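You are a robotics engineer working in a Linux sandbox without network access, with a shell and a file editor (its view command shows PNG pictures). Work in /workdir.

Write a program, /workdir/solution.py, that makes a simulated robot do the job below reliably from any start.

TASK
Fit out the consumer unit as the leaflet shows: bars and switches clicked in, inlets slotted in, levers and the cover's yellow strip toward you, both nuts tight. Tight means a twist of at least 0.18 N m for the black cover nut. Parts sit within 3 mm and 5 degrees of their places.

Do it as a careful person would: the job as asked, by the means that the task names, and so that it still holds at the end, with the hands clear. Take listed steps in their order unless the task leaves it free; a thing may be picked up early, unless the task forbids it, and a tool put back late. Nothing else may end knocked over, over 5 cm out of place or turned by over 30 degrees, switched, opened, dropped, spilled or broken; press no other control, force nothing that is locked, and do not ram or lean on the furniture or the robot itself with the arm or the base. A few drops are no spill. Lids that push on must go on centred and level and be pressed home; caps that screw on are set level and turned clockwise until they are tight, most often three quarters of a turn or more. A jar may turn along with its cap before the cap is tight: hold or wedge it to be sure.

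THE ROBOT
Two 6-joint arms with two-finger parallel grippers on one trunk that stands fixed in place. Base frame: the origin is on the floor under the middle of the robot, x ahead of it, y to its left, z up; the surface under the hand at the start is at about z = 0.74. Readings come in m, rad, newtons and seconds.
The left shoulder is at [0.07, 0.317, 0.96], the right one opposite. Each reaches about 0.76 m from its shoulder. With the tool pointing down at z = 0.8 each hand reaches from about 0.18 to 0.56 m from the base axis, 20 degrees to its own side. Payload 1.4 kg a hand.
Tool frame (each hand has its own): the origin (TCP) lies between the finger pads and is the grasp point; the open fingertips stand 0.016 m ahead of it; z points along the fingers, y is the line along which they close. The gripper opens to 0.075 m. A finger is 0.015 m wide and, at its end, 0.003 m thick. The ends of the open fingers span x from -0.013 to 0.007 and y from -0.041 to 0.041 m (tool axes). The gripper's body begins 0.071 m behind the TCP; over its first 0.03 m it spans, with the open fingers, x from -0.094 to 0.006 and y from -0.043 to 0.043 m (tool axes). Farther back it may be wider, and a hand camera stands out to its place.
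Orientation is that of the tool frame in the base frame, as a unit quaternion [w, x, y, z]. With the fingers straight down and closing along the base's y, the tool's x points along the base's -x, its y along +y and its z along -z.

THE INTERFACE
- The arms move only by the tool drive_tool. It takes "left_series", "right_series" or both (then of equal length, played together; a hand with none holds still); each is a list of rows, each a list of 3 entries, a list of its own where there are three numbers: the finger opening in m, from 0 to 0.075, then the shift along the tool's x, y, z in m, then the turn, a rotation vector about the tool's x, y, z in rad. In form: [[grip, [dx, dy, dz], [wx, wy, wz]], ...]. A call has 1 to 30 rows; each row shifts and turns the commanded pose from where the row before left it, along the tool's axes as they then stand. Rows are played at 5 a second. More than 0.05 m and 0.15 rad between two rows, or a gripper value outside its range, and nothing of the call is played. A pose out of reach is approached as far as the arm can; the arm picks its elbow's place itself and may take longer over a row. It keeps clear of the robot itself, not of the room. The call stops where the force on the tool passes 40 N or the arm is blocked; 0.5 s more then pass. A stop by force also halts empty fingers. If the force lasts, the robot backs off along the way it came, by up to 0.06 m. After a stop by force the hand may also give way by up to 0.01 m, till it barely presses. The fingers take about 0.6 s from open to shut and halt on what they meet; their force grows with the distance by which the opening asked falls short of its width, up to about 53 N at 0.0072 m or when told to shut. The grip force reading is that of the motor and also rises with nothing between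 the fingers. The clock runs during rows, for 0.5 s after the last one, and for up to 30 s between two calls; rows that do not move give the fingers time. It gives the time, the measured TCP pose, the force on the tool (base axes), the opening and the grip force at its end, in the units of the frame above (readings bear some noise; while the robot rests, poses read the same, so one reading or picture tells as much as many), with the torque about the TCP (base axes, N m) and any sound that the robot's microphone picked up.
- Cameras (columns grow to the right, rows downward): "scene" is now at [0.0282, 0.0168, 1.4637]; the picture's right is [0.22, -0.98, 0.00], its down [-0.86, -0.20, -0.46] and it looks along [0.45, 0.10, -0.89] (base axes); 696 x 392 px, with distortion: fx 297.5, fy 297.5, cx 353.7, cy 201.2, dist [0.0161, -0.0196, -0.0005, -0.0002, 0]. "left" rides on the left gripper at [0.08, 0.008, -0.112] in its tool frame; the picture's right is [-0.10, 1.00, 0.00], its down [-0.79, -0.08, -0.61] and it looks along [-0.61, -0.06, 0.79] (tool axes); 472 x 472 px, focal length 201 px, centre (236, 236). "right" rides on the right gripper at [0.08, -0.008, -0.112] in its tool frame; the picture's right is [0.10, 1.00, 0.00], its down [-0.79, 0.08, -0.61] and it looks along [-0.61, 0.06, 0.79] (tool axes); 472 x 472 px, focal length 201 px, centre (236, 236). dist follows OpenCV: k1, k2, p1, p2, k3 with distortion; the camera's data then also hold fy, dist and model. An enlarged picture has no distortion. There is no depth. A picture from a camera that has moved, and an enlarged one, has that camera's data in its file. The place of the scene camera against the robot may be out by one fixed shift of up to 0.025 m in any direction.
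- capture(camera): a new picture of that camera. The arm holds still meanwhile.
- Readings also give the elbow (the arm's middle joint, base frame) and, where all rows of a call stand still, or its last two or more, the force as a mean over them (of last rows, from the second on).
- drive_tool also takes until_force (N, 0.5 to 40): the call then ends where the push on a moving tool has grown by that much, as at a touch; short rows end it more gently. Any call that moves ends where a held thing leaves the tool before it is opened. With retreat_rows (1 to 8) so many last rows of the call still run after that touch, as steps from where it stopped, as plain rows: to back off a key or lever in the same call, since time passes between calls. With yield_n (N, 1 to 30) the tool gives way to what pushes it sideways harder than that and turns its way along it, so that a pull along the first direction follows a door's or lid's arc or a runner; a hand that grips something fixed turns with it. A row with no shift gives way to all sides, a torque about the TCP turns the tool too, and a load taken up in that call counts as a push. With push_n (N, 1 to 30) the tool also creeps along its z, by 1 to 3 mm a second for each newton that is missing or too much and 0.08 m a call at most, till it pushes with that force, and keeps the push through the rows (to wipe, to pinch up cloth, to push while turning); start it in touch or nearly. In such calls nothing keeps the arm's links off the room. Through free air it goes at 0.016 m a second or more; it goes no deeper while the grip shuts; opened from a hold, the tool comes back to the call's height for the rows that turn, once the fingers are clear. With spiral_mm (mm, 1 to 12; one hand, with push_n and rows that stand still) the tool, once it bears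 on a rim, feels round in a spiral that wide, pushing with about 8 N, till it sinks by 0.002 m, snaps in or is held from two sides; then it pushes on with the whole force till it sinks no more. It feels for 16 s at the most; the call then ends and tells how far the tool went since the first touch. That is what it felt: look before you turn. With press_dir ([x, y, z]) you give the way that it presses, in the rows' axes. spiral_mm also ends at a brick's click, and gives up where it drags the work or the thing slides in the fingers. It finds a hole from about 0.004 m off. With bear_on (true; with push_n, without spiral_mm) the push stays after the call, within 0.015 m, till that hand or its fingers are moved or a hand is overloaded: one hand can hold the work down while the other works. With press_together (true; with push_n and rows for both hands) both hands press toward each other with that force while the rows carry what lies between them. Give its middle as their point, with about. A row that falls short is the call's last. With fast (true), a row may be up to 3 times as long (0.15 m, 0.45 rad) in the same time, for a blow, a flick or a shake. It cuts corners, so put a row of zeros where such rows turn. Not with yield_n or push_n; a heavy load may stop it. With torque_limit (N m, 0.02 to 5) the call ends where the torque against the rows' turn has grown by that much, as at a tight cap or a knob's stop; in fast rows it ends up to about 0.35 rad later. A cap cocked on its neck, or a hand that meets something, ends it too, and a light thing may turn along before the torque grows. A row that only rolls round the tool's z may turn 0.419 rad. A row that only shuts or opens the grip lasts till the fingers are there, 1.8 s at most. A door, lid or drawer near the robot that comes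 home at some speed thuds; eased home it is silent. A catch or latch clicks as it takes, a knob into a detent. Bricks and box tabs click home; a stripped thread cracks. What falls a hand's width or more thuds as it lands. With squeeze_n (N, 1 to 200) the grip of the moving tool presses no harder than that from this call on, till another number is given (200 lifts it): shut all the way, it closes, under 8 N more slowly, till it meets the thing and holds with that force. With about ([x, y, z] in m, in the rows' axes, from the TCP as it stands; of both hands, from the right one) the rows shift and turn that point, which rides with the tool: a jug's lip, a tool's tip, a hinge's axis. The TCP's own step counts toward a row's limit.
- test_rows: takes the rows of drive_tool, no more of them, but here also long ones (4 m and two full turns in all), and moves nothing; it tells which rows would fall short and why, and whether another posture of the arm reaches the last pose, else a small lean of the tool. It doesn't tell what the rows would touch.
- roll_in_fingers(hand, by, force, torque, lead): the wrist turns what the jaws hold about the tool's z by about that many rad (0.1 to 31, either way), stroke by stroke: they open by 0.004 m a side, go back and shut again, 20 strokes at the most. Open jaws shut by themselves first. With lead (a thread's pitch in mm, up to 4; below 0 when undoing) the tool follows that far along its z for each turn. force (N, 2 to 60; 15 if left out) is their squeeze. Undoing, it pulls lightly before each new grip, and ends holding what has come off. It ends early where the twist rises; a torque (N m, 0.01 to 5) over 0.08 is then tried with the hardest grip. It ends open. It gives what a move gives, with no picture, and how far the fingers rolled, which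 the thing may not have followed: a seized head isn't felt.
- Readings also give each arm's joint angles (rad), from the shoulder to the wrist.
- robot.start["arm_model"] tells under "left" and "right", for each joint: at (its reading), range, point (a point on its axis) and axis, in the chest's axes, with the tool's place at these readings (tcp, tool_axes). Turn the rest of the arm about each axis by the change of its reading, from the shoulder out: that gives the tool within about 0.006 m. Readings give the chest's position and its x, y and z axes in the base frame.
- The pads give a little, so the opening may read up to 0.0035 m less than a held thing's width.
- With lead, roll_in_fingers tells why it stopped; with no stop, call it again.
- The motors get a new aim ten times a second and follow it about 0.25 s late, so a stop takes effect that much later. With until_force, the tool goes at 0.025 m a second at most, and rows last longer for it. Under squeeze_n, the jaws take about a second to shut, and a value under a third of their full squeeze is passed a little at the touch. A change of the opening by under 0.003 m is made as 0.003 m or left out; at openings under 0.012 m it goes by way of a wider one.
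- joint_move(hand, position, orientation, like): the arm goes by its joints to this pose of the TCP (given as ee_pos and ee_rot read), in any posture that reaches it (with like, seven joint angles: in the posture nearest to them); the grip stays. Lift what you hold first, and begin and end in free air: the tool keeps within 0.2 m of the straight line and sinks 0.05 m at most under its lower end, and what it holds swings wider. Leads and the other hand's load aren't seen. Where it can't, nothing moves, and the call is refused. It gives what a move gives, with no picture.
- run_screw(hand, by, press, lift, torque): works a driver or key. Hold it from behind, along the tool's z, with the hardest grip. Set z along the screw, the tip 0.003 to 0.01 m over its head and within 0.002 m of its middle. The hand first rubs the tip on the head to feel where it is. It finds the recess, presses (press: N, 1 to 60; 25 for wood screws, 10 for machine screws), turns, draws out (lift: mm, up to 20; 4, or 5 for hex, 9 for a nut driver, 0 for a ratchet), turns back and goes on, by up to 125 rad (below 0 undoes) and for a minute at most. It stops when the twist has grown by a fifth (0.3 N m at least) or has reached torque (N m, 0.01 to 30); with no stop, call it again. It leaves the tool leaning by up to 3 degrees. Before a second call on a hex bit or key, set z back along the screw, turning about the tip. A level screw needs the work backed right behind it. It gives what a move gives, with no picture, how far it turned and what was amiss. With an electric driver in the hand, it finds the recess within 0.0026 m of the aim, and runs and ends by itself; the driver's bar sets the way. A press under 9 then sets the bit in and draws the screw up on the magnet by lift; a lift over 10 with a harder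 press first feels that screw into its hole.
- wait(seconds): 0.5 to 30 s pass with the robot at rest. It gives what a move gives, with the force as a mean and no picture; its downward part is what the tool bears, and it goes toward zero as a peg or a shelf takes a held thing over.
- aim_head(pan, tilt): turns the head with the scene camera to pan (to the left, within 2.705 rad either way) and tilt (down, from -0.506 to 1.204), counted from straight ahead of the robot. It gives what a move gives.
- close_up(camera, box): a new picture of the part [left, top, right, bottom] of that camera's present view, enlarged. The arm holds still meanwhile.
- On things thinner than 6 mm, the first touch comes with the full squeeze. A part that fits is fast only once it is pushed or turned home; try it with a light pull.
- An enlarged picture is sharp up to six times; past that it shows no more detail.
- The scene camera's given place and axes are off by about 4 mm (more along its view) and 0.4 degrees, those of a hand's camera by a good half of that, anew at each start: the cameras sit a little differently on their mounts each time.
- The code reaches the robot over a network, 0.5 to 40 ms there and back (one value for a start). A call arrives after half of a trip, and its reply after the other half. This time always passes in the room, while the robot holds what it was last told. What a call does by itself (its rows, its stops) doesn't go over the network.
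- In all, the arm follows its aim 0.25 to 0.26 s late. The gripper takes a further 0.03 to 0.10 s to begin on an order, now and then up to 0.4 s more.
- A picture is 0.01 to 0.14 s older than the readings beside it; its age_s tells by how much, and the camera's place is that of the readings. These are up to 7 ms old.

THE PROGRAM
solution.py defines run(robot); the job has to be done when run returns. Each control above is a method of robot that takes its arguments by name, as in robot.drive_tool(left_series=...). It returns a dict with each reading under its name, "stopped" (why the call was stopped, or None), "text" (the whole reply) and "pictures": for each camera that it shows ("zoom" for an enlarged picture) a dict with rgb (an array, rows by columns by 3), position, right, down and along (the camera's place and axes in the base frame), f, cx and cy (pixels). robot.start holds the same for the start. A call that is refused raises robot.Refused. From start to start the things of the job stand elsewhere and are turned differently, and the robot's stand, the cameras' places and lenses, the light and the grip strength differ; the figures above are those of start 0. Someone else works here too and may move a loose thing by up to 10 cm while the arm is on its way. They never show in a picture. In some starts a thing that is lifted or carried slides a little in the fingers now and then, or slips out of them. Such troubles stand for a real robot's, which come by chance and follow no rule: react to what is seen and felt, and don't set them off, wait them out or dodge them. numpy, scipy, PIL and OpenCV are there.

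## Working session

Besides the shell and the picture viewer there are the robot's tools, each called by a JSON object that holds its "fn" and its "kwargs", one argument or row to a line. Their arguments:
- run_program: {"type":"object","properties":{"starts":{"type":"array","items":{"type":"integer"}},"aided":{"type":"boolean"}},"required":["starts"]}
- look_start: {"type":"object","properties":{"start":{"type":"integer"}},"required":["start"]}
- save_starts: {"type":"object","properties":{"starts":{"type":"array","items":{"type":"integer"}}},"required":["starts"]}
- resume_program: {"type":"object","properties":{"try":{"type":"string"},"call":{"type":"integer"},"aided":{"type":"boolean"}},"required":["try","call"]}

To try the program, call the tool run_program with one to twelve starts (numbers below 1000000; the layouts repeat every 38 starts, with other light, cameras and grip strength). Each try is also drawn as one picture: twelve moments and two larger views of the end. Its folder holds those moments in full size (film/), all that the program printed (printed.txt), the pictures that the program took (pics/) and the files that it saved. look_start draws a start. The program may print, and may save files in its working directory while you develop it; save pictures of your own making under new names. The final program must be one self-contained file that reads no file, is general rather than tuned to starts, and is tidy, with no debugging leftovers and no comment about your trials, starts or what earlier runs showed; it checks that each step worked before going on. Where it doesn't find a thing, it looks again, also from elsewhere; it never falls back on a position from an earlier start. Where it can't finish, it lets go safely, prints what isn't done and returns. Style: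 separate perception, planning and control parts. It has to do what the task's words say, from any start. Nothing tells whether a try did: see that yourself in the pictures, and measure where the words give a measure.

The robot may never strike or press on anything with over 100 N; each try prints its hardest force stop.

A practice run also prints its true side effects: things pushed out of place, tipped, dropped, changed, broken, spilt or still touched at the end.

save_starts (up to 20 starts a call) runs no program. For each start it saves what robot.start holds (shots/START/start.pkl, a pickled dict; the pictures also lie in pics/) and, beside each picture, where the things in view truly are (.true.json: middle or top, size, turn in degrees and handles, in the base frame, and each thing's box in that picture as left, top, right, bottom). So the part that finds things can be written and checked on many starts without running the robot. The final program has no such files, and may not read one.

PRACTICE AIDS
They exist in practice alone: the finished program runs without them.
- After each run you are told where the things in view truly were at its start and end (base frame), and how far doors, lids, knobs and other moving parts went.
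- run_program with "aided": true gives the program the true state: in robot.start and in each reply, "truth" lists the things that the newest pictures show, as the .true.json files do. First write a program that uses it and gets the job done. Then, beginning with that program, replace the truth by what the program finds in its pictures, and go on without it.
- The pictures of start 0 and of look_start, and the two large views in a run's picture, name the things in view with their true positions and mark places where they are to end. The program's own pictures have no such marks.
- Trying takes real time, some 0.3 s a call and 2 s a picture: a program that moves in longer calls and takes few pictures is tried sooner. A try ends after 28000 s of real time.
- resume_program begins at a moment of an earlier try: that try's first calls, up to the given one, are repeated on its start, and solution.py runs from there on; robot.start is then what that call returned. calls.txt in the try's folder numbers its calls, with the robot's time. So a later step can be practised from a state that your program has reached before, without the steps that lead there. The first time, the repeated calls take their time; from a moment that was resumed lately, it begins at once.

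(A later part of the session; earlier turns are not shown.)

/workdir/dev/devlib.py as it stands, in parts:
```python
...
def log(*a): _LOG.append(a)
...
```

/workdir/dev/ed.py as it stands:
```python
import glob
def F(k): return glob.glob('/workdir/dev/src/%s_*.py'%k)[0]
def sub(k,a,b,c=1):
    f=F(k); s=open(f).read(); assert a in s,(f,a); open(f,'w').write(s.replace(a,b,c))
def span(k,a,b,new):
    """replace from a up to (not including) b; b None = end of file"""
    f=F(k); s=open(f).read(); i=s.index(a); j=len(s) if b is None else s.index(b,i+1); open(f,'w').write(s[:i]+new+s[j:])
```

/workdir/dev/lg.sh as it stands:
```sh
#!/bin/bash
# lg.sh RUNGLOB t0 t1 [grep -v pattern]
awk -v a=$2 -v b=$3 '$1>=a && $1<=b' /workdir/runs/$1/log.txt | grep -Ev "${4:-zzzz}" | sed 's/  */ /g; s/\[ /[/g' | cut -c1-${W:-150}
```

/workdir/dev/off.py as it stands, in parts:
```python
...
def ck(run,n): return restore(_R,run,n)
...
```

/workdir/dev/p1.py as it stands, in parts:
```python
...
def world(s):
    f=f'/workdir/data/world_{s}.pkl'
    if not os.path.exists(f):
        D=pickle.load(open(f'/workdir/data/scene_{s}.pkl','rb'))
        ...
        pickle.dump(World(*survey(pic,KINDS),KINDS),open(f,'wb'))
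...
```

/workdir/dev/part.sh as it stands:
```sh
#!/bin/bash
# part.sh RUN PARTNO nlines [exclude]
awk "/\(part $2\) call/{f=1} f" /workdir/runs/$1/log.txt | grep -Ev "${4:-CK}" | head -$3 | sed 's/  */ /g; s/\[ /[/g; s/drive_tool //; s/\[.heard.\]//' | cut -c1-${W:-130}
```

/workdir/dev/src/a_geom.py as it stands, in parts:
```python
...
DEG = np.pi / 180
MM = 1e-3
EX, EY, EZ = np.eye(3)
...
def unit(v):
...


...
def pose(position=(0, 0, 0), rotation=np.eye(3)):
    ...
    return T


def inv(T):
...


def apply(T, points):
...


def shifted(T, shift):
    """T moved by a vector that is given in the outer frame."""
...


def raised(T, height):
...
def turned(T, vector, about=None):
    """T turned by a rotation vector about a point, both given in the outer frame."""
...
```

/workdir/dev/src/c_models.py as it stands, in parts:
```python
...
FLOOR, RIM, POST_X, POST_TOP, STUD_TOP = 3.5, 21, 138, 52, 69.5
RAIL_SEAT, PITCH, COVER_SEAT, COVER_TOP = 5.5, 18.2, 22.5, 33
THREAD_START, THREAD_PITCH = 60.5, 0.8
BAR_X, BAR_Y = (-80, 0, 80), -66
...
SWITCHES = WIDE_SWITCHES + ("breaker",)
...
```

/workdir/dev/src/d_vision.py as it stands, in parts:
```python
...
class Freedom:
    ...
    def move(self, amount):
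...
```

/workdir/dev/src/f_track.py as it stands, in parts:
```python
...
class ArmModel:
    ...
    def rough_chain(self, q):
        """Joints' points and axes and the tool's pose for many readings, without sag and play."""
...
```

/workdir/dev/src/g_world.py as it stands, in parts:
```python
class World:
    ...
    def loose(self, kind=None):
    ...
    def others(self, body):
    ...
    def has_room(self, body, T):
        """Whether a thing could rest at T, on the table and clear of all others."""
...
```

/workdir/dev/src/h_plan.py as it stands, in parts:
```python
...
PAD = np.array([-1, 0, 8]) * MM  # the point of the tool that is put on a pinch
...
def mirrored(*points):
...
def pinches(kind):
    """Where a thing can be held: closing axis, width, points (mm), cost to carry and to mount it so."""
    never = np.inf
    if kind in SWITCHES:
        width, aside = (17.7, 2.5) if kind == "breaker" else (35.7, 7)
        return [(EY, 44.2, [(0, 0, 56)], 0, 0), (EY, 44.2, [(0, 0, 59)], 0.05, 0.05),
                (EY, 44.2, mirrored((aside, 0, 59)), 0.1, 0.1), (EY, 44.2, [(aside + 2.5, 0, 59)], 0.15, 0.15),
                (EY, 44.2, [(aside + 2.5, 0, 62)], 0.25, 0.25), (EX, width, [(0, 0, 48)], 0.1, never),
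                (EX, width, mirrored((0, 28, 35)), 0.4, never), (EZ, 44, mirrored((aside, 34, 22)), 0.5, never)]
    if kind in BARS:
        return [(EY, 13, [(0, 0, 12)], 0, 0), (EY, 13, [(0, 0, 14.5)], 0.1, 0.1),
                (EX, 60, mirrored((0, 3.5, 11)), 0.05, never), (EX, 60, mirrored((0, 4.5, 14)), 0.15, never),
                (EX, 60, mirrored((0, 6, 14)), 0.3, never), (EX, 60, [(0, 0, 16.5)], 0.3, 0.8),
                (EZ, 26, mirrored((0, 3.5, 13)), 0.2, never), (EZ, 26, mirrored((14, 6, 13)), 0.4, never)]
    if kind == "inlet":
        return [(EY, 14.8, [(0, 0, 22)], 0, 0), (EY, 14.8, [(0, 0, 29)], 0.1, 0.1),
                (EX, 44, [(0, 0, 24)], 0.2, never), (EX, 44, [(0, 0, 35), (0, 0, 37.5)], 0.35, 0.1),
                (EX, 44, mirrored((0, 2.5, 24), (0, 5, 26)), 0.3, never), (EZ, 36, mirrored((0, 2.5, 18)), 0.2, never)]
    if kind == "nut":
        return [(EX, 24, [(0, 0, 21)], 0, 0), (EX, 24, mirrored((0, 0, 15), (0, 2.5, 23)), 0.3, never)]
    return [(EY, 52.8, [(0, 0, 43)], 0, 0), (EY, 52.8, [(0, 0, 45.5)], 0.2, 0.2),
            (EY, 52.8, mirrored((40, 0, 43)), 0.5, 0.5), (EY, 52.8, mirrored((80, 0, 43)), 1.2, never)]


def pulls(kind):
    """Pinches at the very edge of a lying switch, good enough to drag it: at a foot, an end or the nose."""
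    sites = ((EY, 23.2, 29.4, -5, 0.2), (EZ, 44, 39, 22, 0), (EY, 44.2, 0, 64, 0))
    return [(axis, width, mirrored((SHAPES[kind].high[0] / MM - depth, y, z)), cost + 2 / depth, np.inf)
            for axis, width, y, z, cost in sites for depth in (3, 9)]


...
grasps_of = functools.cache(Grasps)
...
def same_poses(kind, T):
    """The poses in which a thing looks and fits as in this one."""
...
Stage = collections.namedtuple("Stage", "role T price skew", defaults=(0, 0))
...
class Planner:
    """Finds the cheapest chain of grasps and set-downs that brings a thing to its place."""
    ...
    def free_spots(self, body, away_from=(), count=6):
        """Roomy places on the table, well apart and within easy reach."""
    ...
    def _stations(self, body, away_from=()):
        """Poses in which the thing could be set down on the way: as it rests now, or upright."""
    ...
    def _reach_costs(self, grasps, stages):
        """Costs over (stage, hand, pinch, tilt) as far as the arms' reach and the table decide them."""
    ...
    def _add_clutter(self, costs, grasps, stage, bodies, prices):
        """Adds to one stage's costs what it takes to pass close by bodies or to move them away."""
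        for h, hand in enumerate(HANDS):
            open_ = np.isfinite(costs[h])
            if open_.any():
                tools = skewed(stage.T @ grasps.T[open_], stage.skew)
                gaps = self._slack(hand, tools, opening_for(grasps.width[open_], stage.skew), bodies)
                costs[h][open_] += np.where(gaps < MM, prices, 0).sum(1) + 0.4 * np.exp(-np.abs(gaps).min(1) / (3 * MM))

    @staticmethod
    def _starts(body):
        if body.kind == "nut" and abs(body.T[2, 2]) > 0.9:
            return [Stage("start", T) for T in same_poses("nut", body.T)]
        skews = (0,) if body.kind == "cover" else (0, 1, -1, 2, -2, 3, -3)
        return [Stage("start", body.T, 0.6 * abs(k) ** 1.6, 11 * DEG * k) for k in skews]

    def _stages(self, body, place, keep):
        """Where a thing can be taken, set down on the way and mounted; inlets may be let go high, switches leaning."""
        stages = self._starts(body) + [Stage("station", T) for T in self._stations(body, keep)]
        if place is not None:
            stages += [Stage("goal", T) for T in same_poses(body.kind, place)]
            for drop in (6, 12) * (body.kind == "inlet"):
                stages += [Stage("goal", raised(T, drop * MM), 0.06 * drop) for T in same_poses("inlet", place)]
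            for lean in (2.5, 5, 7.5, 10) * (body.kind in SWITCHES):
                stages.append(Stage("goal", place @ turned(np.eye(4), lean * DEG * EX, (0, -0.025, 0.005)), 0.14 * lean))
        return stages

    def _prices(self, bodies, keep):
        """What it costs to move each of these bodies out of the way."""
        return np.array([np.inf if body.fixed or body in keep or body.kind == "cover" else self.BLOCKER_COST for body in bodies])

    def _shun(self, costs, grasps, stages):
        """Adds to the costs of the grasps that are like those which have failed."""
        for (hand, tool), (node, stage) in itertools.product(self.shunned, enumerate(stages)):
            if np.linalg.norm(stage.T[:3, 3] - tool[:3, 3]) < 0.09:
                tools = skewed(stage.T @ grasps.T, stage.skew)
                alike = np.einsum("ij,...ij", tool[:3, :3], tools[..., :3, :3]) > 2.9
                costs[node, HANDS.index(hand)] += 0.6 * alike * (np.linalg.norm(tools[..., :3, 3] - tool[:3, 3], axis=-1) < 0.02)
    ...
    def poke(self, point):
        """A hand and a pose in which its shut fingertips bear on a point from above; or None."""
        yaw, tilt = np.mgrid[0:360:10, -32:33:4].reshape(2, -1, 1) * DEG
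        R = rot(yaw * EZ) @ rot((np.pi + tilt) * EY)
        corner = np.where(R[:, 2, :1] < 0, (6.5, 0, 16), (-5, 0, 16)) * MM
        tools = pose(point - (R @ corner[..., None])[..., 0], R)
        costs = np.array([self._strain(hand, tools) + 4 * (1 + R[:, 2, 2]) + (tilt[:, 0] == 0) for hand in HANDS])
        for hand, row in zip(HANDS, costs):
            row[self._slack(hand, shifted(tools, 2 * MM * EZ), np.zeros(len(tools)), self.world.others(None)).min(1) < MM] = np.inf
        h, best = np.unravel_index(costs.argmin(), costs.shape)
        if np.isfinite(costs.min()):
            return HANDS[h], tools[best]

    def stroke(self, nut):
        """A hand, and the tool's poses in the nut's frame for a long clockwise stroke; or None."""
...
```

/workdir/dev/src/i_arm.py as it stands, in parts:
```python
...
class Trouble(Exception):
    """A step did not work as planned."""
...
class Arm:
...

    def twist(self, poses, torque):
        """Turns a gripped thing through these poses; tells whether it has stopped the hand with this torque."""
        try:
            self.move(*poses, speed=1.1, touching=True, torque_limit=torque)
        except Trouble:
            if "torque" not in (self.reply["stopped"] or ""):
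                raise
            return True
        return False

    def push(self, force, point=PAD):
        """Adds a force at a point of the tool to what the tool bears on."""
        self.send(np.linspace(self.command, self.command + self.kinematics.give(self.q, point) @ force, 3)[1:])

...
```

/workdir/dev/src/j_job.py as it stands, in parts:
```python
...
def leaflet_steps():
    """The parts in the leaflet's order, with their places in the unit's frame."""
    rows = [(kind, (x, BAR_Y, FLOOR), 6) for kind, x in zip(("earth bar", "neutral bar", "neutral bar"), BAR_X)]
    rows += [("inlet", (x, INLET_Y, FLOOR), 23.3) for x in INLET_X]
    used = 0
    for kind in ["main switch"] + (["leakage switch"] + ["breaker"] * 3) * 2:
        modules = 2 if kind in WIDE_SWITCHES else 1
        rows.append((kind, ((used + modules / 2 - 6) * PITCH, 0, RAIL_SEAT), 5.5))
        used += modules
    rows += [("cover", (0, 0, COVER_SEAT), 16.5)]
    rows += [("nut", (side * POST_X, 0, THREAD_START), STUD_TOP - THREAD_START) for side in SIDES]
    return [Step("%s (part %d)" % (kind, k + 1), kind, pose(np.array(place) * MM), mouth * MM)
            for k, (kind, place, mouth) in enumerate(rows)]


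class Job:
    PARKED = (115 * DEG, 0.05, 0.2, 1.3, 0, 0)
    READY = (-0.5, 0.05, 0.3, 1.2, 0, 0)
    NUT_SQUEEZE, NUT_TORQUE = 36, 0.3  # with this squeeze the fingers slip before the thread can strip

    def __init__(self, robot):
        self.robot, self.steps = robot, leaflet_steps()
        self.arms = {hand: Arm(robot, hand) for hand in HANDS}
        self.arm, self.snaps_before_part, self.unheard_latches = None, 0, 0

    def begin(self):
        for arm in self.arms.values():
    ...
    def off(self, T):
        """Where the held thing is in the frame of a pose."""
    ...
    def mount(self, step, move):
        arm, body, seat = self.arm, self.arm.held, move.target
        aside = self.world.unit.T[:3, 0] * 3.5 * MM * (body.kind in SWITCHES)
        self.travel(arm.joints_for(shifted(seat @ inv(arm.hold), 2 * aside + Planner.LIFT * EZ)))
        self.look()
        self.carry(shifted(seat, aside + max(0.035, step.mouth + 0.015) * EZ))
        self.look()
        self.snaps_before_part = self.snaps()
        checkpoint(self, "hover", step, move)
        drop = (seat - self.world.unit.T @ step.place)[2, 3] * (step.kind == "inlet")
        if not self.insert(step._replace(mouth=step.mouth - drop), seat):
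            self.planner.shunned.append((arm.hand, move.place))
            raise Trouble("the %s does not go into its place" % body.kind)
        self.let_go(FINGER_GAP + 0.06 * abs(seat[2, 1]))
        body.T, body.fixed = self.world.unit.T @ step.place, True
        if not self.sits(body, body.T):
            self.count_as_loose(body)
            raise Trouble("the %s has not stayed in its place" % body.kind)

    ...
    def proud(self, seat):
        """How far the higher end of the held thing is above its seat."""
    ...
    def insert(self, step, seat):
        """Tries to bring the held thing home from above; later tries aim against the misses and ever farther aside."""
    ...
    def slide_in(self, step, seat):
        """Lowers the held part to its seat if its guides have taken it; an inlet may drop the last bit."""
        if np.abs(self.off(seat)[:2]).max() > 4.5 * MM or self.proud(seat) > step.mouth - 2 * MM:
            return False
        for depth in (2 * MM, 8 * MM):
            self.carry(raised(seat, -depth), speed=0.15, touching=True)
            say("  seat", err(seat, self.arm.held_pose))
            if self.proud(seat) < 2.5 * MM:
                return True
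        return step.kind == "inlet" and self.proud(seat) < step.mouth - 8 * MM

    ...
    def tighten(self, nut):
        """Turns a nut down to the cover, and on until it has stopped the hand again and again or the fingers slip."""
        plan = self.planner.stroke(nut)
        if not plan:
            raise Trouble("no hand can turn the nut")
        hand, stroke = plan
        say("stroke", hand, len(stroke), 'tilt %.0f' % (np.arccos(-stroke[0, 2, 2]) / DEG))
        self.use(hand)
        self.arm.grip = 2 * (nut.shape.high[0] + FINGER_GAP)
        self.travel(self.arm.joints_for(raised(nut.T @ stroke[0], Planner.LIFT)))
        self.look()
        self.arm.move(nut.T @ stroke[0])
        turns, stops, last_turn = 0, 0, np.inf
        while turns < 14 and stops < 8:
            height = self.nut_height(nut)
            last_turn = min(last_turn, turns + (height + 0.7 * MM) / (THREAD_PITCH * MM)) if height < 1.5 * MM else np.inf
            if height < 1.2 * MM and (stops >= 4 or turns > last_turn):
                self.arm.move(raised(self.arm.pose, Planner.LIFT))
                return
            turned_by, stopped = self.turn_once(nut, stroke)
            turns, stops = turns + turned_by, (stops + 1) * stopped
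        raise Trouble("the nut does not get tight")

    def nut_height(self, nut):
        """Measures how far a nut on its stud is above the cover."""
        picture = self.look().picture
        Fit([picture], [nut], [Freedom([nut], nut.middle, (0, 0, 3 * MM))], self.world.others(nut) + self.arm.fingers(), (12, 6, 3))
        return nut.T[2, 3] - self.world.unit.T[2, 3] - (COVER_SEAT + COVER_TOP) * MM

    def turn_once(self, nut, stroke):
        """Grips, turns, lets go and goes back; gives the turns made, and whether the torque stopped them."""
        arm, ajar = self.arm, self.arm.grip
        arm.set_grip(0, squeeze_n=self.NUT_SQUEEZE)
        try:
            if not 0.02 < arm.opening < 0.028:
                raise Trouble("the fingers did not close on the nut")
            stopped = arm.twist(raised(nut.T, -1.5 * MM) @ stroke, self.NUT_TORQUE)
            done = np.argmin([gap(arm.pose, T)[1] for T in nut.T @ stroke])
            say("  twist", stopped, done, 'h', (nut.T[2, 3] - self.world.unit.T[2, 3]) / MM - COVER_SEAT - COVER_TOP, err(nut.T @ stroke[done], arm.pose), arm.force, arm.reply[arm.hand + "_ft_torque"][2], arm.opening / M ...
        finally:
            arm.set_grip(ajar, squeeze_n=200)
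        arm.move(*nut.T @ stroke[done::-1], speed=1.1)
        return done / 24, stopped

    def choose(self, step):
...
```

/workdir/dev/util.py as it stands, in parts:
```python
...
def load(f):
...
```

```bash
cd /workdir/dev && cat > nt.sh <<'E'
#!/bin/bash
# nt.sh RUN part ntail
awk "/\(part $2\) call/{f=1} /\(part $(($2+1))\) call/{f=0} f" /workdir/runs/$1/log.txt | grep -E "twist|TROUBLE|stroke|crack" | tail -${3:-8} | sed 's/  */ /g; s/\[ /[/g' | cut -c1-130
E
chmod +x nt.sh; ./nt.sh 037_start21 19 30; echo; ./nt.sh 037_start30 19 4; echo; ./nt.sh 037_start29 19 5; echo;  ./nt.sh 037_start25 18 18; echo; ./nt.sh 037_start78 19 6; grep -h "left the tool" ../runs/037_start21/log.txt | head -1 | cut -c1-500
```

```text
1794 twist False 14 h 3.04 [0.1 0.0 -1.3 0.3 -0.2 -0.4] [-4.9 -1.0 1.6] 0.08 23.30
1814 twist False 14 h 2.83 [0.2 -0.2 -0.5 0.0 -0.1 -0.5] [-2.7 -1.1 -1.3] 0.04 23.50
1835 twist False 14 h 2.41 [-0.3 -0.5 -0.5 -0.0 -0.1 -0.5] [-4.6 -1.5 0.4] 0.09 23.90
1856 twist False 14 h 1.83 [-0.3 -0.4 0.3 0.2 -0.3 -0.3] [-3.9 0.0 0.0] 0.05 24.10
1873 twist True 7 h 1.40 [-2.7 -0.0 -1.6 -0.2 -0.5 -1.8] [0.6 0.0 0.7] -0.02 23.20
1894 TROUBLE the right arm fell short: stopped in row 21 (right hand): the held thing left the tool; the commanded pose is now the
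1907 stroke right 15 tilt 10
1922 twist True 0 h 1.10 [-1.0 0.2 -1.7 0.1 0.1 0.9] [-0.2 -0.3 0.1] 0.01 23.50
1946 twist False 14 h 1.00 [-0.9 -0.1 2.0 0.6 -0.1 -0.5] [-1.3 -0.8 0.4] 0.01 23.50
1957 twist True 0 h 1.04 [-2.4 -0.3 0.6 0.4 -0.3 1.5] [0.8 0.3 -0.2] -0.10 23.20
1975 twist False 14 h 1.05 [-0.3 -0.5 1.7 0.4 -0.1 -0.8] [-2.2 -0.5 1.1] 0.15 23.90
1986 twist True 0 h 0.99 [-2.1 -0.4 -0.2 0.4 -0.3 2.7] [1.4 1.1 0.8] -0.18 23.20
1994 twist True 0 h 1.15 [0.4 -0.2 3.7 0.7 0.4 3.3] [1.1 -0.5 0.8] -0.07 23.50
2009 TROUBLE the right arm fell short: stopped in row 18 (right hand): the held thing left the tool; the commanded pose is now the
2019 stroke right 15 tilt 10
2030 twist True 0 h 1.04 [-1.8 -0.1 0.9 0.5 -0.0 2.6] [-0.1 0.4 0.8] -0.10 23.20
2037 twist True 0 h 0.99 [-2.4 -0.1 0.9 0.4 -0.3 2.8] [0.7 -0.7 1.4] -0.05 23.30
2059 twist False 14 h 1.08 [-1.0 -0.1 1.3 0.2 -0.1 -1.0] [-2.4 -0.2 -0.3] 0.20 24.00
2077 twist True 8 h 0.97 [-7.3 0.9 -0.6 -0.5 -1.5 1.1] [2.0 0.7 0.9] -0.04 23.30
2085 twist True 0 h 1.06 [-1.4 -0.3 1.7 0.9 -0.2 5.0] [0.7 -0.7 0.6] -0.06 23.20
2097 TROUBLE the right arm fell short: stopped in row 20 (right hand): the held thing left the tool; the commanded pose is now the
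2105 stroke right 15 tilt 10
2117 twist True 0 h 0.99 [-3.1 -0.1 -1.5 1.4 -0.2 6.9] [0.8 0.2 0.6] -0.05 23.20
2131 twist False 14 h 0.96 [-1.0 -0.1 1.2 0.2 -0.1 -1.2] [-1.8 -1.2 -0.1] 0.20 24.10
2140 twist True 0 h 1.05 [-3.3 -0.1 -0.9 1.2 -0.2 7.2] [0.8 0.7 1.7] -0.08 23.20
2158 twist False 14 h 0.95 [-0.3 -0.5 1.7 0.2 -0.2 -1.7] [-1.8 0.6 -0.9] 0.22 24.10
2167 twist True 1 h 0.87 [-3.1 -0.6 -2.5 -0.4 -0.6 -4.5] [1.1 -0.2 2.5] -0.05 23.40
2186 twist False 14 h 0.86 [0.1 -0.3 1.1 -0.2 -0.3 -1.7] [0.5 -0.1 -0.3] 0.22 24.20
2197 twist True 1 h 0.93 [-3.0 -0.2 -1.1 -0.6 0.1 -5.4] [1.5 -0.7 1.2] -0.09 23.20
2218 twist False 14 h 0.92 [-0.4 -0.8 1.4 -0.0 -0.2 -1.9] [-3.4 -1.1 -1.4] 0.23 24.10

1811 twist False 14 h 0.93 [-1.9 0.2 1.1 -0.1 -0.2 -0.2] [2.6 0.2 0.5] 0.03 24.10
1832 twist False 14 h 0.45 [-2.4 -0.2 1.4 0.1 -0.5 0.1] [6.2 0.5 0.8] 0.07 24.10
1851 twist False 14 h -0.02 [-1.8 -0.4 1.1 -0.0 -0.3 0.1] [3.2 -0.4 0.1] 0.06 24.10
1866 twist True 5 h -0.59 [-1.5 -1.2 0.4 0.5 -0.0 1.0] [1.9 -0.1 3.8] -0.08 23.20

1972 twist False 14 h 1.09 [-1.7 -0.1 0.5 -0.3 -0.7 0.1] [7.8 0.5 0.3] 0.07 23.00
1995 twist False 14 h 0.61 [-1.4 -0.0 0.6 -0.2 -0.5 -0.1] [3.2 -0.7 0.9] 0.08 23.40
2013 twist True 8 h -0.00 [-1.6 0.5 0.7 -0.5 -0.6 -6.9] [0.8 0.6 0.7] -0.03 23.00
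2022 twist True 0 h -0.16 [-1.6 0.2 -0.2 0.2 0.0 5.0] [3.0 1.3 1.5] -0.07 23.00
2045 twist True 13 h -0.23 [-1.9 0.2 0.5 0.1 -0.8 5.0] [-0.1 0.0 0.1] -0.01 23.40

1592 twist False 14 h 1.86 [-1.3 0.2 -0.6 -0.3 0.0 -0.2] [2.2 -1.5 -1.0] 0.06 23.50
1622 twist False 14 h 1.32 [-0.2 -0.2 0.2 -0.1 0.1 -0.2] [-1.0 0.3 -1.4] 0.05 23.50
1653 twist False 14 h 0.94 [-0.6 -0.4 1.2 -0.2 -0.0 -0.6] [2.6 -0.9 0.0] 0.09 24.00
1670 twist True 8 h 0.47 [0.5 -0.4 -0.7 0.7 0.0 2.8] [-0.4 -0.4 0.2] -0.02 24.30
1678 twist True 0 h 0.17 [-0.8 0.1 0.9 0.1 0.2 0.4] [-1.9 1.4 0.3] -0.07 23.20
1690 TROUBLE the left arm fell short: stopped in row 16 (left hand): the held thing left the tool; the commanded pose is now the m
1703 stroke left 15 tilt 10
1726 twist False 14 h 0.11 [-0.5 -0.1 0.3 -0.7 0.1 -2.8] [0.9 -0.4 -1.6] 0.45 24.00
1739 twist True 1 h 0.16 [-2.7 -0.3 1.0 -0.3 -0.5 -1.6] [-1.7 -0.8 -1.9] -0.12 23.20
1745 twist True 0 h 0.20 [0.8 -0.6 0.1 0.1 -0.1 1.3] [2.3 -0.8 3.1] -0.09 24.30
1753 twist True 1 h 0.16 [-2.7 -0.7 0.1 0.4 -0.6 2.5] [-0.8 0.7 0.3] -0.03 23.20
1765 TROUBLE the left arm fell short: stopped in row 17 (left hand): the held thing left the tool; the commanded pose is now the m
1777 stroke left 15 tilt 10
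1806 twist False 14 h 0.10 [-2.1 -0.9 0.7 -0.8 -0.6 -4.0] [-1.3 0.1 -0.9] 0.76 23.50
1816 twist True 0 h 0.14 [0.4 -0.5 0.7 0.1 0.2 0.7] [-1.6 0.0 -0.7] -0.03 24.30
1821 twist True 0 h 0.19 [-0.5 -0.8 0.7 0.2 -0.1 0.2] [-0.4 -0.2 0.3] -0.10 24.30
1826 twist True 0 h 0.18 [1.4 -0.7 -0.0 0.8 0.3 2.9] [0.7 -0.3 0.0] -0.11 24.30
1831 twist True 0 h 0.14 [-1.3 -0.7 -0.3 0.2 -0.2 0.3] [0.6 0.0 3.2] -0.08 24.30

1924 twist False 14 h 0.52 [-0.5 -0.0 0.4 0.1 0.0 -0.3] [2.7 1.2 1.5] 0.07 23.90
1946 twist False 14 h 0.09 [-0.8 0.2 -0.2 0.1 -0.1 -0.5] [-1.6 1.2 0.2] 0.05 23.50
1962 twist True 5 h -0.31 [-1.9 -0.3 -1.0 0.1 -0.5 -0.8] [0.8 1.8 1.0] -0.09 23.30
1971 twist True 0 h -0.41 [-0.6 0.6 0.7 0.3 0.1 2.4] [0.4 -0.4 0.2] -0.08 23.30
1977 twist True 0 h -0.35 [-0.3 0.0 -0.7 0.4 0.1 0.6] [-0.8 0.5 -0.1] -0.05 23.30
1984 twist True 0 h -0.45 [-0.3 0.3 -0.5 -0.1 0.0 0.7] [0.6 -0.2 0.9] -0.09 23.30
1893    !! 1006 drive_tool stopped in row 21 (right hand): the held thing left the tool; the commanded pose is now the measured one []
```

```bash
cd /workdir/dev && python3 - <<'E'
from ed import *
span('j','        turns, stops, last_turn = 0','    def nut_height','''        mark, idle = np.inf, 0  # the last height that was a gain, and the turns made in vain since
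        while idle < 4:
            height = self.nut_height(nut)
            if height < mark - 0.35 * MM:
                mark, idle = height, 0
            if idle > 1.1 and height < 2.2 * MM:
                self.arm.move(raised(self.arm.pose, Planner.LIFT))
                return
            turns, stopped = self.turn_once(nut, stroke)
            idle += max(turns, 0.3 * stopped, 0.05)
        raise Trouble("the nut does not get tight")

''')
sub('j','36, 0.3  #','36, 0.45  #')
sub('j','"""Turns a nut down to the cover, and on until it has stopped the hand again and again or the fingers slip."""','"""Turns a nut down to the cover, until it sinks no more but stops the hand or makes the fingers slip."""')
sub('j','and whether the torque stopped them','and whether the nut stopped them')
span('i','    def twist','    def push','''    def twist(self, poses, torque):
        """Turns a gripped thing through these poses; tells whether it has stopped the hand or thrown it off."""
        try:
            self.move(*poses, speed=1.1, touching=True, torque_limit=torque)
        except Trouble:
            if not any(word in str(self.reply["stopped"]) for word in ("torque", "left the tool")):
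                raise
            return True
        return False

''')
sub('c','THREAD_START, THREAD_PITCH = 60.5, 0.8','THREAD_START = 60.5')
E
cat > why.py <<'E'
# why.py RUN : explain reach options at the last checkpoint
exec(open('/workdir/dev/off.py').read())
run=sys.argv[1]; n=int(sys.argv[2]) if len(sys.argv)>2 else max(int(f[:-4]) for f in os.listdir('/workdir/runs/%s/ck'%run))
job,step=ck(run,n)[:2]; P=job.planner; W=job.world; place=W.unit.T@step.place; g=grasps_of(step.kind)
print(n,step.name,'place',place[:3,3]/MM,'yaw %.0f'%(np.arctan2(W.unit.T[1,0],W.unit.T[0,0])/DEG),[(h,a.model.rough_chain(np.zeros(6))[0][0]/MM) for h,a in job.arms.items()])
for b in W.loose(step.kind):
    S=P._stages(b,place,()); c=P._reach_costs(g,S); role=np.array([s.role for s in S]); c[role=='goal']+=g.mount_cost
    print(' body',b.middle/MM,'yaw %.0f'%(np.arctan2(b.T[1,0],b.T[0,0])/DEG),'spots',[s[:2]/MM for s in P.free_spots(b)])
    for r in ('start','station','goal'):
        before=np.isfinite(c[role==r]).sum((0,2,3))
        for k in np.flatnonzero(role==r):
            o=W.others(b); P._add_clutter(c[k],g,S[k],o,P._prices(o,o if r=='station' else ()))
            if r=='station' and not W.has_room(b,S[k].T): c[k]=np.inf
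        print('  ',r,before,np.isfinite(c[role==r]).sum((0,2,3)), sorted({(h,p,t) for _,h,p,t in np.argwhere(np.isfinite(c[role==r])).tolist()})[:0 if r=='station' else 12])
E
python3 why.py 037_start121; python3 why.py 037_start94; grep "final" ../runs/037_start94/log.txt | tail -7 | cut -c1-140; grep -A1 "poke" ../runs/037_start*/log.txt | grep -v "^--" | cut -c9-100 | head -30
```

```text
483 cover (part 17) place [529.6  20.8 762.5] yaw -77 [('left', array([ 48.3, 320.7, 962.0])), ('right', array([  54.1, -280.8,  962.0]))]
 body [ 606.4 -313.3  763.0] yaw 18 spots [array([475.0, 345.0]), array([ 505.0, -375.0]), array([ 505.0, -300.0]), array([415.0, 390.0]), array([ 565.0, -420.0]), array([535.0, 300.0])]
   start [0 8] [0 8] [(1, 3, 26), (1, 3, 27), (1, 3, 28), (1, 3, 29), (1, 3, 30), (1, 3, 31), (1, 3, 32), (1, 9, 35)]
   station [2134 1596] [184 532] []
   goal [5 0] [5 0] [(0, 3, 26), (0, 3, 27), (0, 3, 28), (0, 3, 29), (0, 3, 30)]
774 breaker (part 15) place [ 596.0 -128.4  745.5] yaw -80 [('left', array([ 38.6, 313.6, 960.7])), ('right', array([  48.9, -286.9,  958.5]))]
 body [678.9 160.6 776.5] yaw -92 spots [array([505.0, 330.0]), array([ 490.0, -285.0]), array([385.0,  75.0]), array([490.0, 435.0]), array([ 415.0, -150.0]), array([370.0, 150.0])]
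   start [69  0] [66  0] [(0, 1, 23), (0, 1, 24), (0, 3, 23), (0, 3, 24), (0, 5, 23), (0, 5, 24), (0, 7, 23), (0, 7, 24), (0, 9, 23), (0, 9, 24), (0, 11, 23), (0, 11, 24)]
   station [15068 11962] [14799 11573] []
   goal [19  0] [0 0] []
 body [529.2 181.6 776.5] yaw -72 spots [array([490.0, 255.0]), array([ 490.0, -285.0]), array([385.0,  75.0]), array([505.0, 330.0]), array([ 415.0, -150.0]), array([370.0, 150.0])]
   start [900  64] [889  39] [(0, 0, 25), (0, 0, 26), (0, 0, 27), (0, 0, 28), (0, 0, 29), (0, 0, 30), (0, 0, 31), (0, 0, 32), (0, 0, 33), (0, 0, 34), (0, 0, 35), (0, 0, 36)]
   station [15187 12093] [15057 11692] []
   goal [19  0] [0 0] []
 599 main switch (part 8) call 379 main switch [354.1 481.4 776.5] left 2.82 final tilt 35 44.20 skew -0 lean 5
 671 leakage switch (part 9) call 433 leakage switch [348.7 478.3 776.5] left 3.52 final tilt 35 44.20 skew -0 lean 10
 742 breaker (part 10) call 474 breaker [370.6 146.1 776.5] right 4.33 final tilt 40 44.20 skew -0 lean 10
 832 breaker (part 11) call 524 breaker [385.4  74.7 776.5] right 3.72 final tilt 20 44.20 skew -0 lean 10
 920 breaker (part 12) call 579 breaker [383.5  74.4 776.5] right 3.72 final tilt 15 44.20 skew -0 lean 10
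1031 leakage switch (part 13) call 649 leakage switch [ 414.9 -148.0  776.5] right 3.24 final tilt 15 44.20 skew -0 lean 10
1116 breaker (part 14) call 703 breaker [385.2  76.1 776.5] right 3.87 final tilt 30 44.20 skew -0 lean 10
037_start121/log.txt: 486   poke right tilt 28
037_start121/log.txt- 491    !! 278 drive_tool heard: snap ['heard']
037_start121/log.txt: 568   poke right tilt 28
037_start121/log.txt- 570    !! 330 drive_tool heard: snap ['heard']
037_start121/log.txt: 644   poke right tilt 24
037_start121/log.txt- 650    !! 390 drive_tool heard: snap ['heard']
037_start121/log.txt: 731   poke right tilt 24
037_start121/log.txt- 737    !! 443 drive_tool heard: snap ['heard']
037_start94/log.txt: 635   poke left tilt 32
037_start94/log.txt- 641    !! 411 drive_tool heard: snap ['heard']
037_start94/log.txt: 730   poke right tilt 32
037_start94/log.txt- 736    !! 472 drive_tool heard: snap ['heard']
037_start94/log.txt: 785   poke right tilt 32
037_start94/log.txt- 791    !! 501 drive_tool heard: snap ['heard']
037_start94/log.txt: 878   poke right tilt 32
037_start94/log.txt- 884    !! 556 drive_tool heard: snap ['heard']
037_start94/log.txt: 965   poke right tilt 32
037_start94/log.txt- 969    !! 609 drive_tool heard: snap ['heard']
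037_start94/log.txt:1078   poke right tilt 32
037_start94/log.txt-1083    !! 681 drive_tool heard: snap ['heard']
037_start94/log.txt:1161   poke right tilt 32
037_start94/log.txt-1165    !! 734 drive_tool heard: snap ['heard']
```

```bash
cd /workdir/dev && cat > mkworlds.py <<'E'
exec(open('/workdir/dev/off.py').read())
for d in sorted(glob.glob('/workdir/runs/0[3-9]*')):
    s=int(d.split('start')[1])%38; f='/workdir/data/world_%d.pkl'%s
    if os.path.exists(f) or not os.path.exists(d+'/ck'): continue
    n=min(int(x[:-4]) for x in os.listdir(d+'/ck'))
    if n<70: pickle.dump(ck(d.split('/')[-1],n)[0].world,open(f,'wb'))
o=[]
for s in range(38):
    f='/workdir/data/world_%d.pkl'%s
    if not os.path.exists(f): print('no',s,end='; '); continue
    W=pickle.load(open(f,'rb')); r=[apply(inv(W.unit.T),W.trunk.T[:3,3]+(.06,y,0))[:2]/MM for y in (.3,-.3)]
    o.append((r[1][1],s,r))
for _,s,r in sorted(o)[:12]: print('\n',s,'L',r[0].round(),'R',r[1].round(),end='')
E
python3 mkworlds.py
```

```text
no 22; no 31; no 33; no 34; no 35; no 36; 
 18 L [-447.0 -468.0] R [ 145.0 -569.0]
 7 L [-400.0 -391.0] R [ 183.0 -533.0]
 37 L [-428.0 -458.0] R [ 170.0 -508.0]
 4 L [-321.0 -451.0] R [ 276.0 -507.0]
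 3 L [-375.0 -436.0] R [ 222.0 -502.0]
 28 L [-399.0 -483.0] R [ 201.0 -485.0]
 9 L [-355.0 -379.0] R [ 237.0 -480.0]
 15 L [-334.0 -485.0] R [ 266.0 -477.0]
 20 L [-319.0 -502.0] R [ 280.0 -475.0]
 23 L [-348.0 -476.0] R [ 252.0 -473.0]
 0 L [-238.0 -323.0] R [ 348.0 -450.0]
 26 L [-377.0 -459.0] R [ 223.0 -449.0]
```

```bash
cd /workdir/dev && python3 - <<'E'
from ed import *
span('h','    def _stages(self','    def _prices','''    @staticmethod
    def _goals(kind, place):
        """Where a part can be let go. To gain reach it may be high or lean toward the robot; it then settles."""
        options = [(np.eye(4), 0)]
        if kind == "inlet":
            options += [(pose(drop * MM * EZ), 0.06 * drop) for drop in (6, 12)]
        for lean in (3, 6, 9, 12, 15, 18) * (kind in SWITCHES):
            T = turned(np.eye(4), lean * DEG * EX, (0, -25 * MM, 3 * MM))
            options.append((raised(T, max(-2 * MM - apply(T, -40 * MM * EY)[2], 0)), 0.3 + 0.06 * lean))
        for lean in range(2, 16) if kind == "cover" else ():
            T = turned(np.eye(4), lean * DEG * EX, (COVER_TOP - 2.5) * MM * EZ)
            rise = -apply(T, -95 * MM * EY)[2] - (COVER_SEAT - RIM) * MM
            options.append((shifted(T, (0, -0.55 * max(rise - STUD_FREE * MM, 0), rise)), 0.1 * lean + 0.02 * lean ** 2))
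        return [Stage("goal", seat @ T, price) for seat in same_poses(kind, place) for T, price in options]

    def _stages(self, body, place, keep):
        """Where a thing can be taken, set down on the way and mounted."""
        stages = self._starts(body) + [Stage("station", T) for T in self._stations(body, keep)]
        return stages if place is None else stages + self._goals(body.kind, place)

''')
sub('c','THREAD_START = 60.5','THREAD_START, STUD_FREE = 60.5, 16.5')
sub('j','(0, 0, COVER_SEAT), 16.5)','(0, 0, COVER_SEAT), STUD_FREE)')
span('h','    return [(EY, 52.8','def pulls','''    return [(EY, 52.8, mirrored((x, 0, z)), cost + x / 70, cost + x / 70)
            for x in (0, 20, 40, 70) for z, cost in ((43, 0), (45.5, 0.2), (47, 0.4))]


''')
sub('j','''        drop = (seat - self.world.unit.T @ step.place)[2, 3] * (step.kind == "inlet")
        if not self.insert(step._replace(mouth=step.mouth - drop), seat):''','''        drop = (seat - self.world.unit.T @ step.place)[2, 3] * (step.kind not in SWITCHES)
        if not self.insert(step._replace(mouth=max(step.mouth - drop, 0)), seat):''')
sub('j','self.proud(seat) > step.mouth - 2 * MM:','self.proud(seat) > max(step.mouth - 2 * MM, 2.5 * MM):')
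sub('h','-32:33:4]','-44:45:4]')
E
cat > t9.py <<'E'
exec(open('/workdir/dev/p1.py').read().split("if __name__")[0])
for run,n,k0 in (('037_start121',483,16),('037_start94',774,14)):
  job,step=ck(run,n)[:2]
  for st in job.steps[k0:]:
    for _ in range(4):
      try: b,m=job.choose(st)
      except Trouble as t: print(t); break
      print(st.name,'%.1f'%m.cost,m.aim,m.hand,'lean %.0f'%(np.arcsin(m.target[2,1])/DEG),'tilt %.0f'%(np.arccos(-m.place[2,2])/DEG),apply(inv(m.target)@m.place,PAD)/MM)
      b.T=job.world.unit.T@st.place if m.aim=='mount' else m.target; b.fixed=m.aim=='mount'
      if b.fixed and b.kind=='nut': s=job.planner.stroke(b); print('  stroke',s and (s[0],len(s[1]),round(np.arccos(-s[1][0,2,2])/DEG)))
      if b.fixed: break
E
python3 t9.py; ./part.sh 037_start25 17 22 | cut -c1-110; ./part.sh 037_start29 17 12| cut -c1-110;  ./lg.sh 037_start25 545 580
```

```text
cover (part 17) 5.0 set down right lean 0 tilt 35 [-0.0  0.0 45.5]
cover (part 17) 3.7 mount right lean 7 tilt 12 [ 0.0 -0.0 43.0]
nut (part 18) 1.1 mount left lean 0 tilt 10 [ 0.0  0.0 21.0]
  stroke ('left', 15, 10)
nut (part 19) 2.3 set down left lean 0 tilt 5 [ 0.0  0.0 21.0]
nut (part 19) 1.3 mount right lean 0 tilt 30 [ 0.0  0.0 21.0]
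  stroke ('right', 10, 35)
no breaker is within reach
no breaker is within reach
cover (part 17) 7.0 set down right lean 0 tilt 50 [-0.0  0.0 45.5]
cover (part 17) 5.4 set down left lean 0 tilt 10 [-0.0 -0.0 43.0]
cover (part 17) 4.4 mount left lean 0 tilt 55 [-20.0   0.0  45.5]
nut (part 18) 1.4 mount left lean 0 tilt 35 [-0.0 -0.0 21.0]
  stroke ('left', 9, 45)
nut (part 19) 1.4 mount right lean 0 tilt 35 [ 0.0 -0.0 21.0]
  stroke ('right', 9, 40)
1342 cover (part 17) call 799 cover [515.9 -453.9 763.0] right 1.21 final tilt 5 52.80 skew -0 lean 0
1347 look #212 r (0.24,367) RR corr [0.0 0.0 0.0] 0.0
1348 wood cover 0.39 441.50
1348 TROUBLE the right hand's camera does not show the things where they should be
1356 review cover 0.11 516
1357 found [('cover', array([510.3, -516.6, 763.0]), array([0.0, 0.0, 1.0]), (0.89, np.float64(0.97)))] #213
1357 cover (part 17) call 816 cover [510.3 -516.6 763.0] right 1.34 final tilt 5 52.80 skew -0 lean 0
1361 look #214 r (0.90,377) corr [-0.7 0.2 -0.1] 0.1
1364 look #215 r (0.87,384) corr [0.0 -0.0 0.6] 0.0
1364 at [1.1 -0.0 -0.6 0.0 0.1 -0.2]
1369 look #216 r (0.87,386) corr [0.0 0.0 0.0] 0.0 held (0.87,386)
1369 hold [-0.1 -0.0 0.1 -0.0 -0.1 0.2] 52.50 w 2.00
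1375 look #217 r (0.75,756) corr [0.3 0.6 -0.2] 0.1 held (0.78,358)
1378 look #218 r (0.73,789) corr [-0.1 -0.2 -0.4] 0.0 held (0.76,371)
1379 hover [-0.1 1.1 0.2 0.1 0.1 -0.2]
1381 hover [1.4 -2.1 -0.3 -0.4 -0.3 0.1]
1382 hover [-2.3 2.5 0.8 0.5 0.4 -0.1]
1386 look #219 r (0.73,757) corr [-0.2 0.0 1.2] 0.0 held (0.74,366)
1386 seen [-1.7 3.0 19.2 0.7 0.1 -0.0] bend 0.88
1388 look #220 r (0.69,779) corr [-0.1 0.1 -0.4] 0.0 held (0.76,371)
1390 hover [-0.8 1.7 -1.2 0.2 0.1 -0.1]
1391 hover [0.9 -0.4 -1.5 -0.1 -0.1 0.2]
1292 cover (part 17) call 770 cover [416.0 -467.1 763.0] right 1.26 final tilt 5 52.80 skew -0 lean 0
1295 look #198 r (0.89,711) corr [0.3 0.7 -0.2] 0.1
1299 look #199 r (0.56,425) RR corr [-2.3 -22.2 -0.2] 0.5
1299 at [3.2 -23.5 -1.3 -0.0 0.1 0.5]
1302 opening 2.70
1303 TROUBLE the fingers did not close on the cover
1315 review cover 0.09 511
1316 found [('cover', array([469.3, -423.0, 763.0]), array([0.0, 0.0, 1.0]), (0.87, np.float64(0.98)))] #200
1316 cover (part 17) call 793 cover [469.3 -423.0 763.0] right 1.32 final tilt 0 52.80 skew -0 lean 0
1321 look #201 r (0.86,871) corr [-0.3 0.3 -0.1] 0.1
1324 look #202 r (0.87,564) corr [-0.1 -0.2 0.3] 0.1
1324 at [1.8 0.8 0.2 -0.1 0.2 0.0]
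 549 look #83 l (0.80,978) corr [-0.3 0.5 -0.2] 0.2 held (0.75,106)
 551 down [0.4 -0.4 -0.2 0.0 -0.0 0.0] w 0.20
 553 look #84 l (0.83,1066) corr [0.4 -0.4 -0.0] 0.1
 553 rests (0.91,111)
 553 CK 314 move
 555 inlet (part 6) call 314 inlet [325.0 58.6 758.0] right 1.24 final tilt 20 14.80 skew 0 lean 0
 564 look #85 r (0.89,1381) corr [0.2 0.2 -0.2] 0.1
 565 wood nut 0.39 320.40
 566 look #86 r (0.83,910) corr [-0.5 0.3 0.1] 0.0
 566 at [0.4 -1.0 1.0 0.3 0.1 0.5]
 569 look #87 r (0.88,1362) corr [0.3 0.1 -0.2] 0.0 held (0.74,87)
 569 hold [-0.7 -0.2 -1.4 -0.5 -0.6 0.1] 13.00 w 0.20
 573 look #88 r (0.71,700) corr [0.3 -0.1 0.4] 0.1 held (0.66,86)
 575 look #89 r (0.74,676) corr [-0.5 -0.3 -0.1] 0.1 held (0.70,82)
 575 CK 331 hover
 577 hover [-0.3 0.4 -0.8 -0.2 0.2 0.1]
 578 !! 333 drive_tool stopped in row 4 (right hand): the force on the tool passed its limit at 40 N (the readings are from after the stop); the comma
 578 TROUBLE the right arm fell short: stopped in row 4 (right hand): the force on the tool passed its limit at 40 N (the readings are from after the 
```

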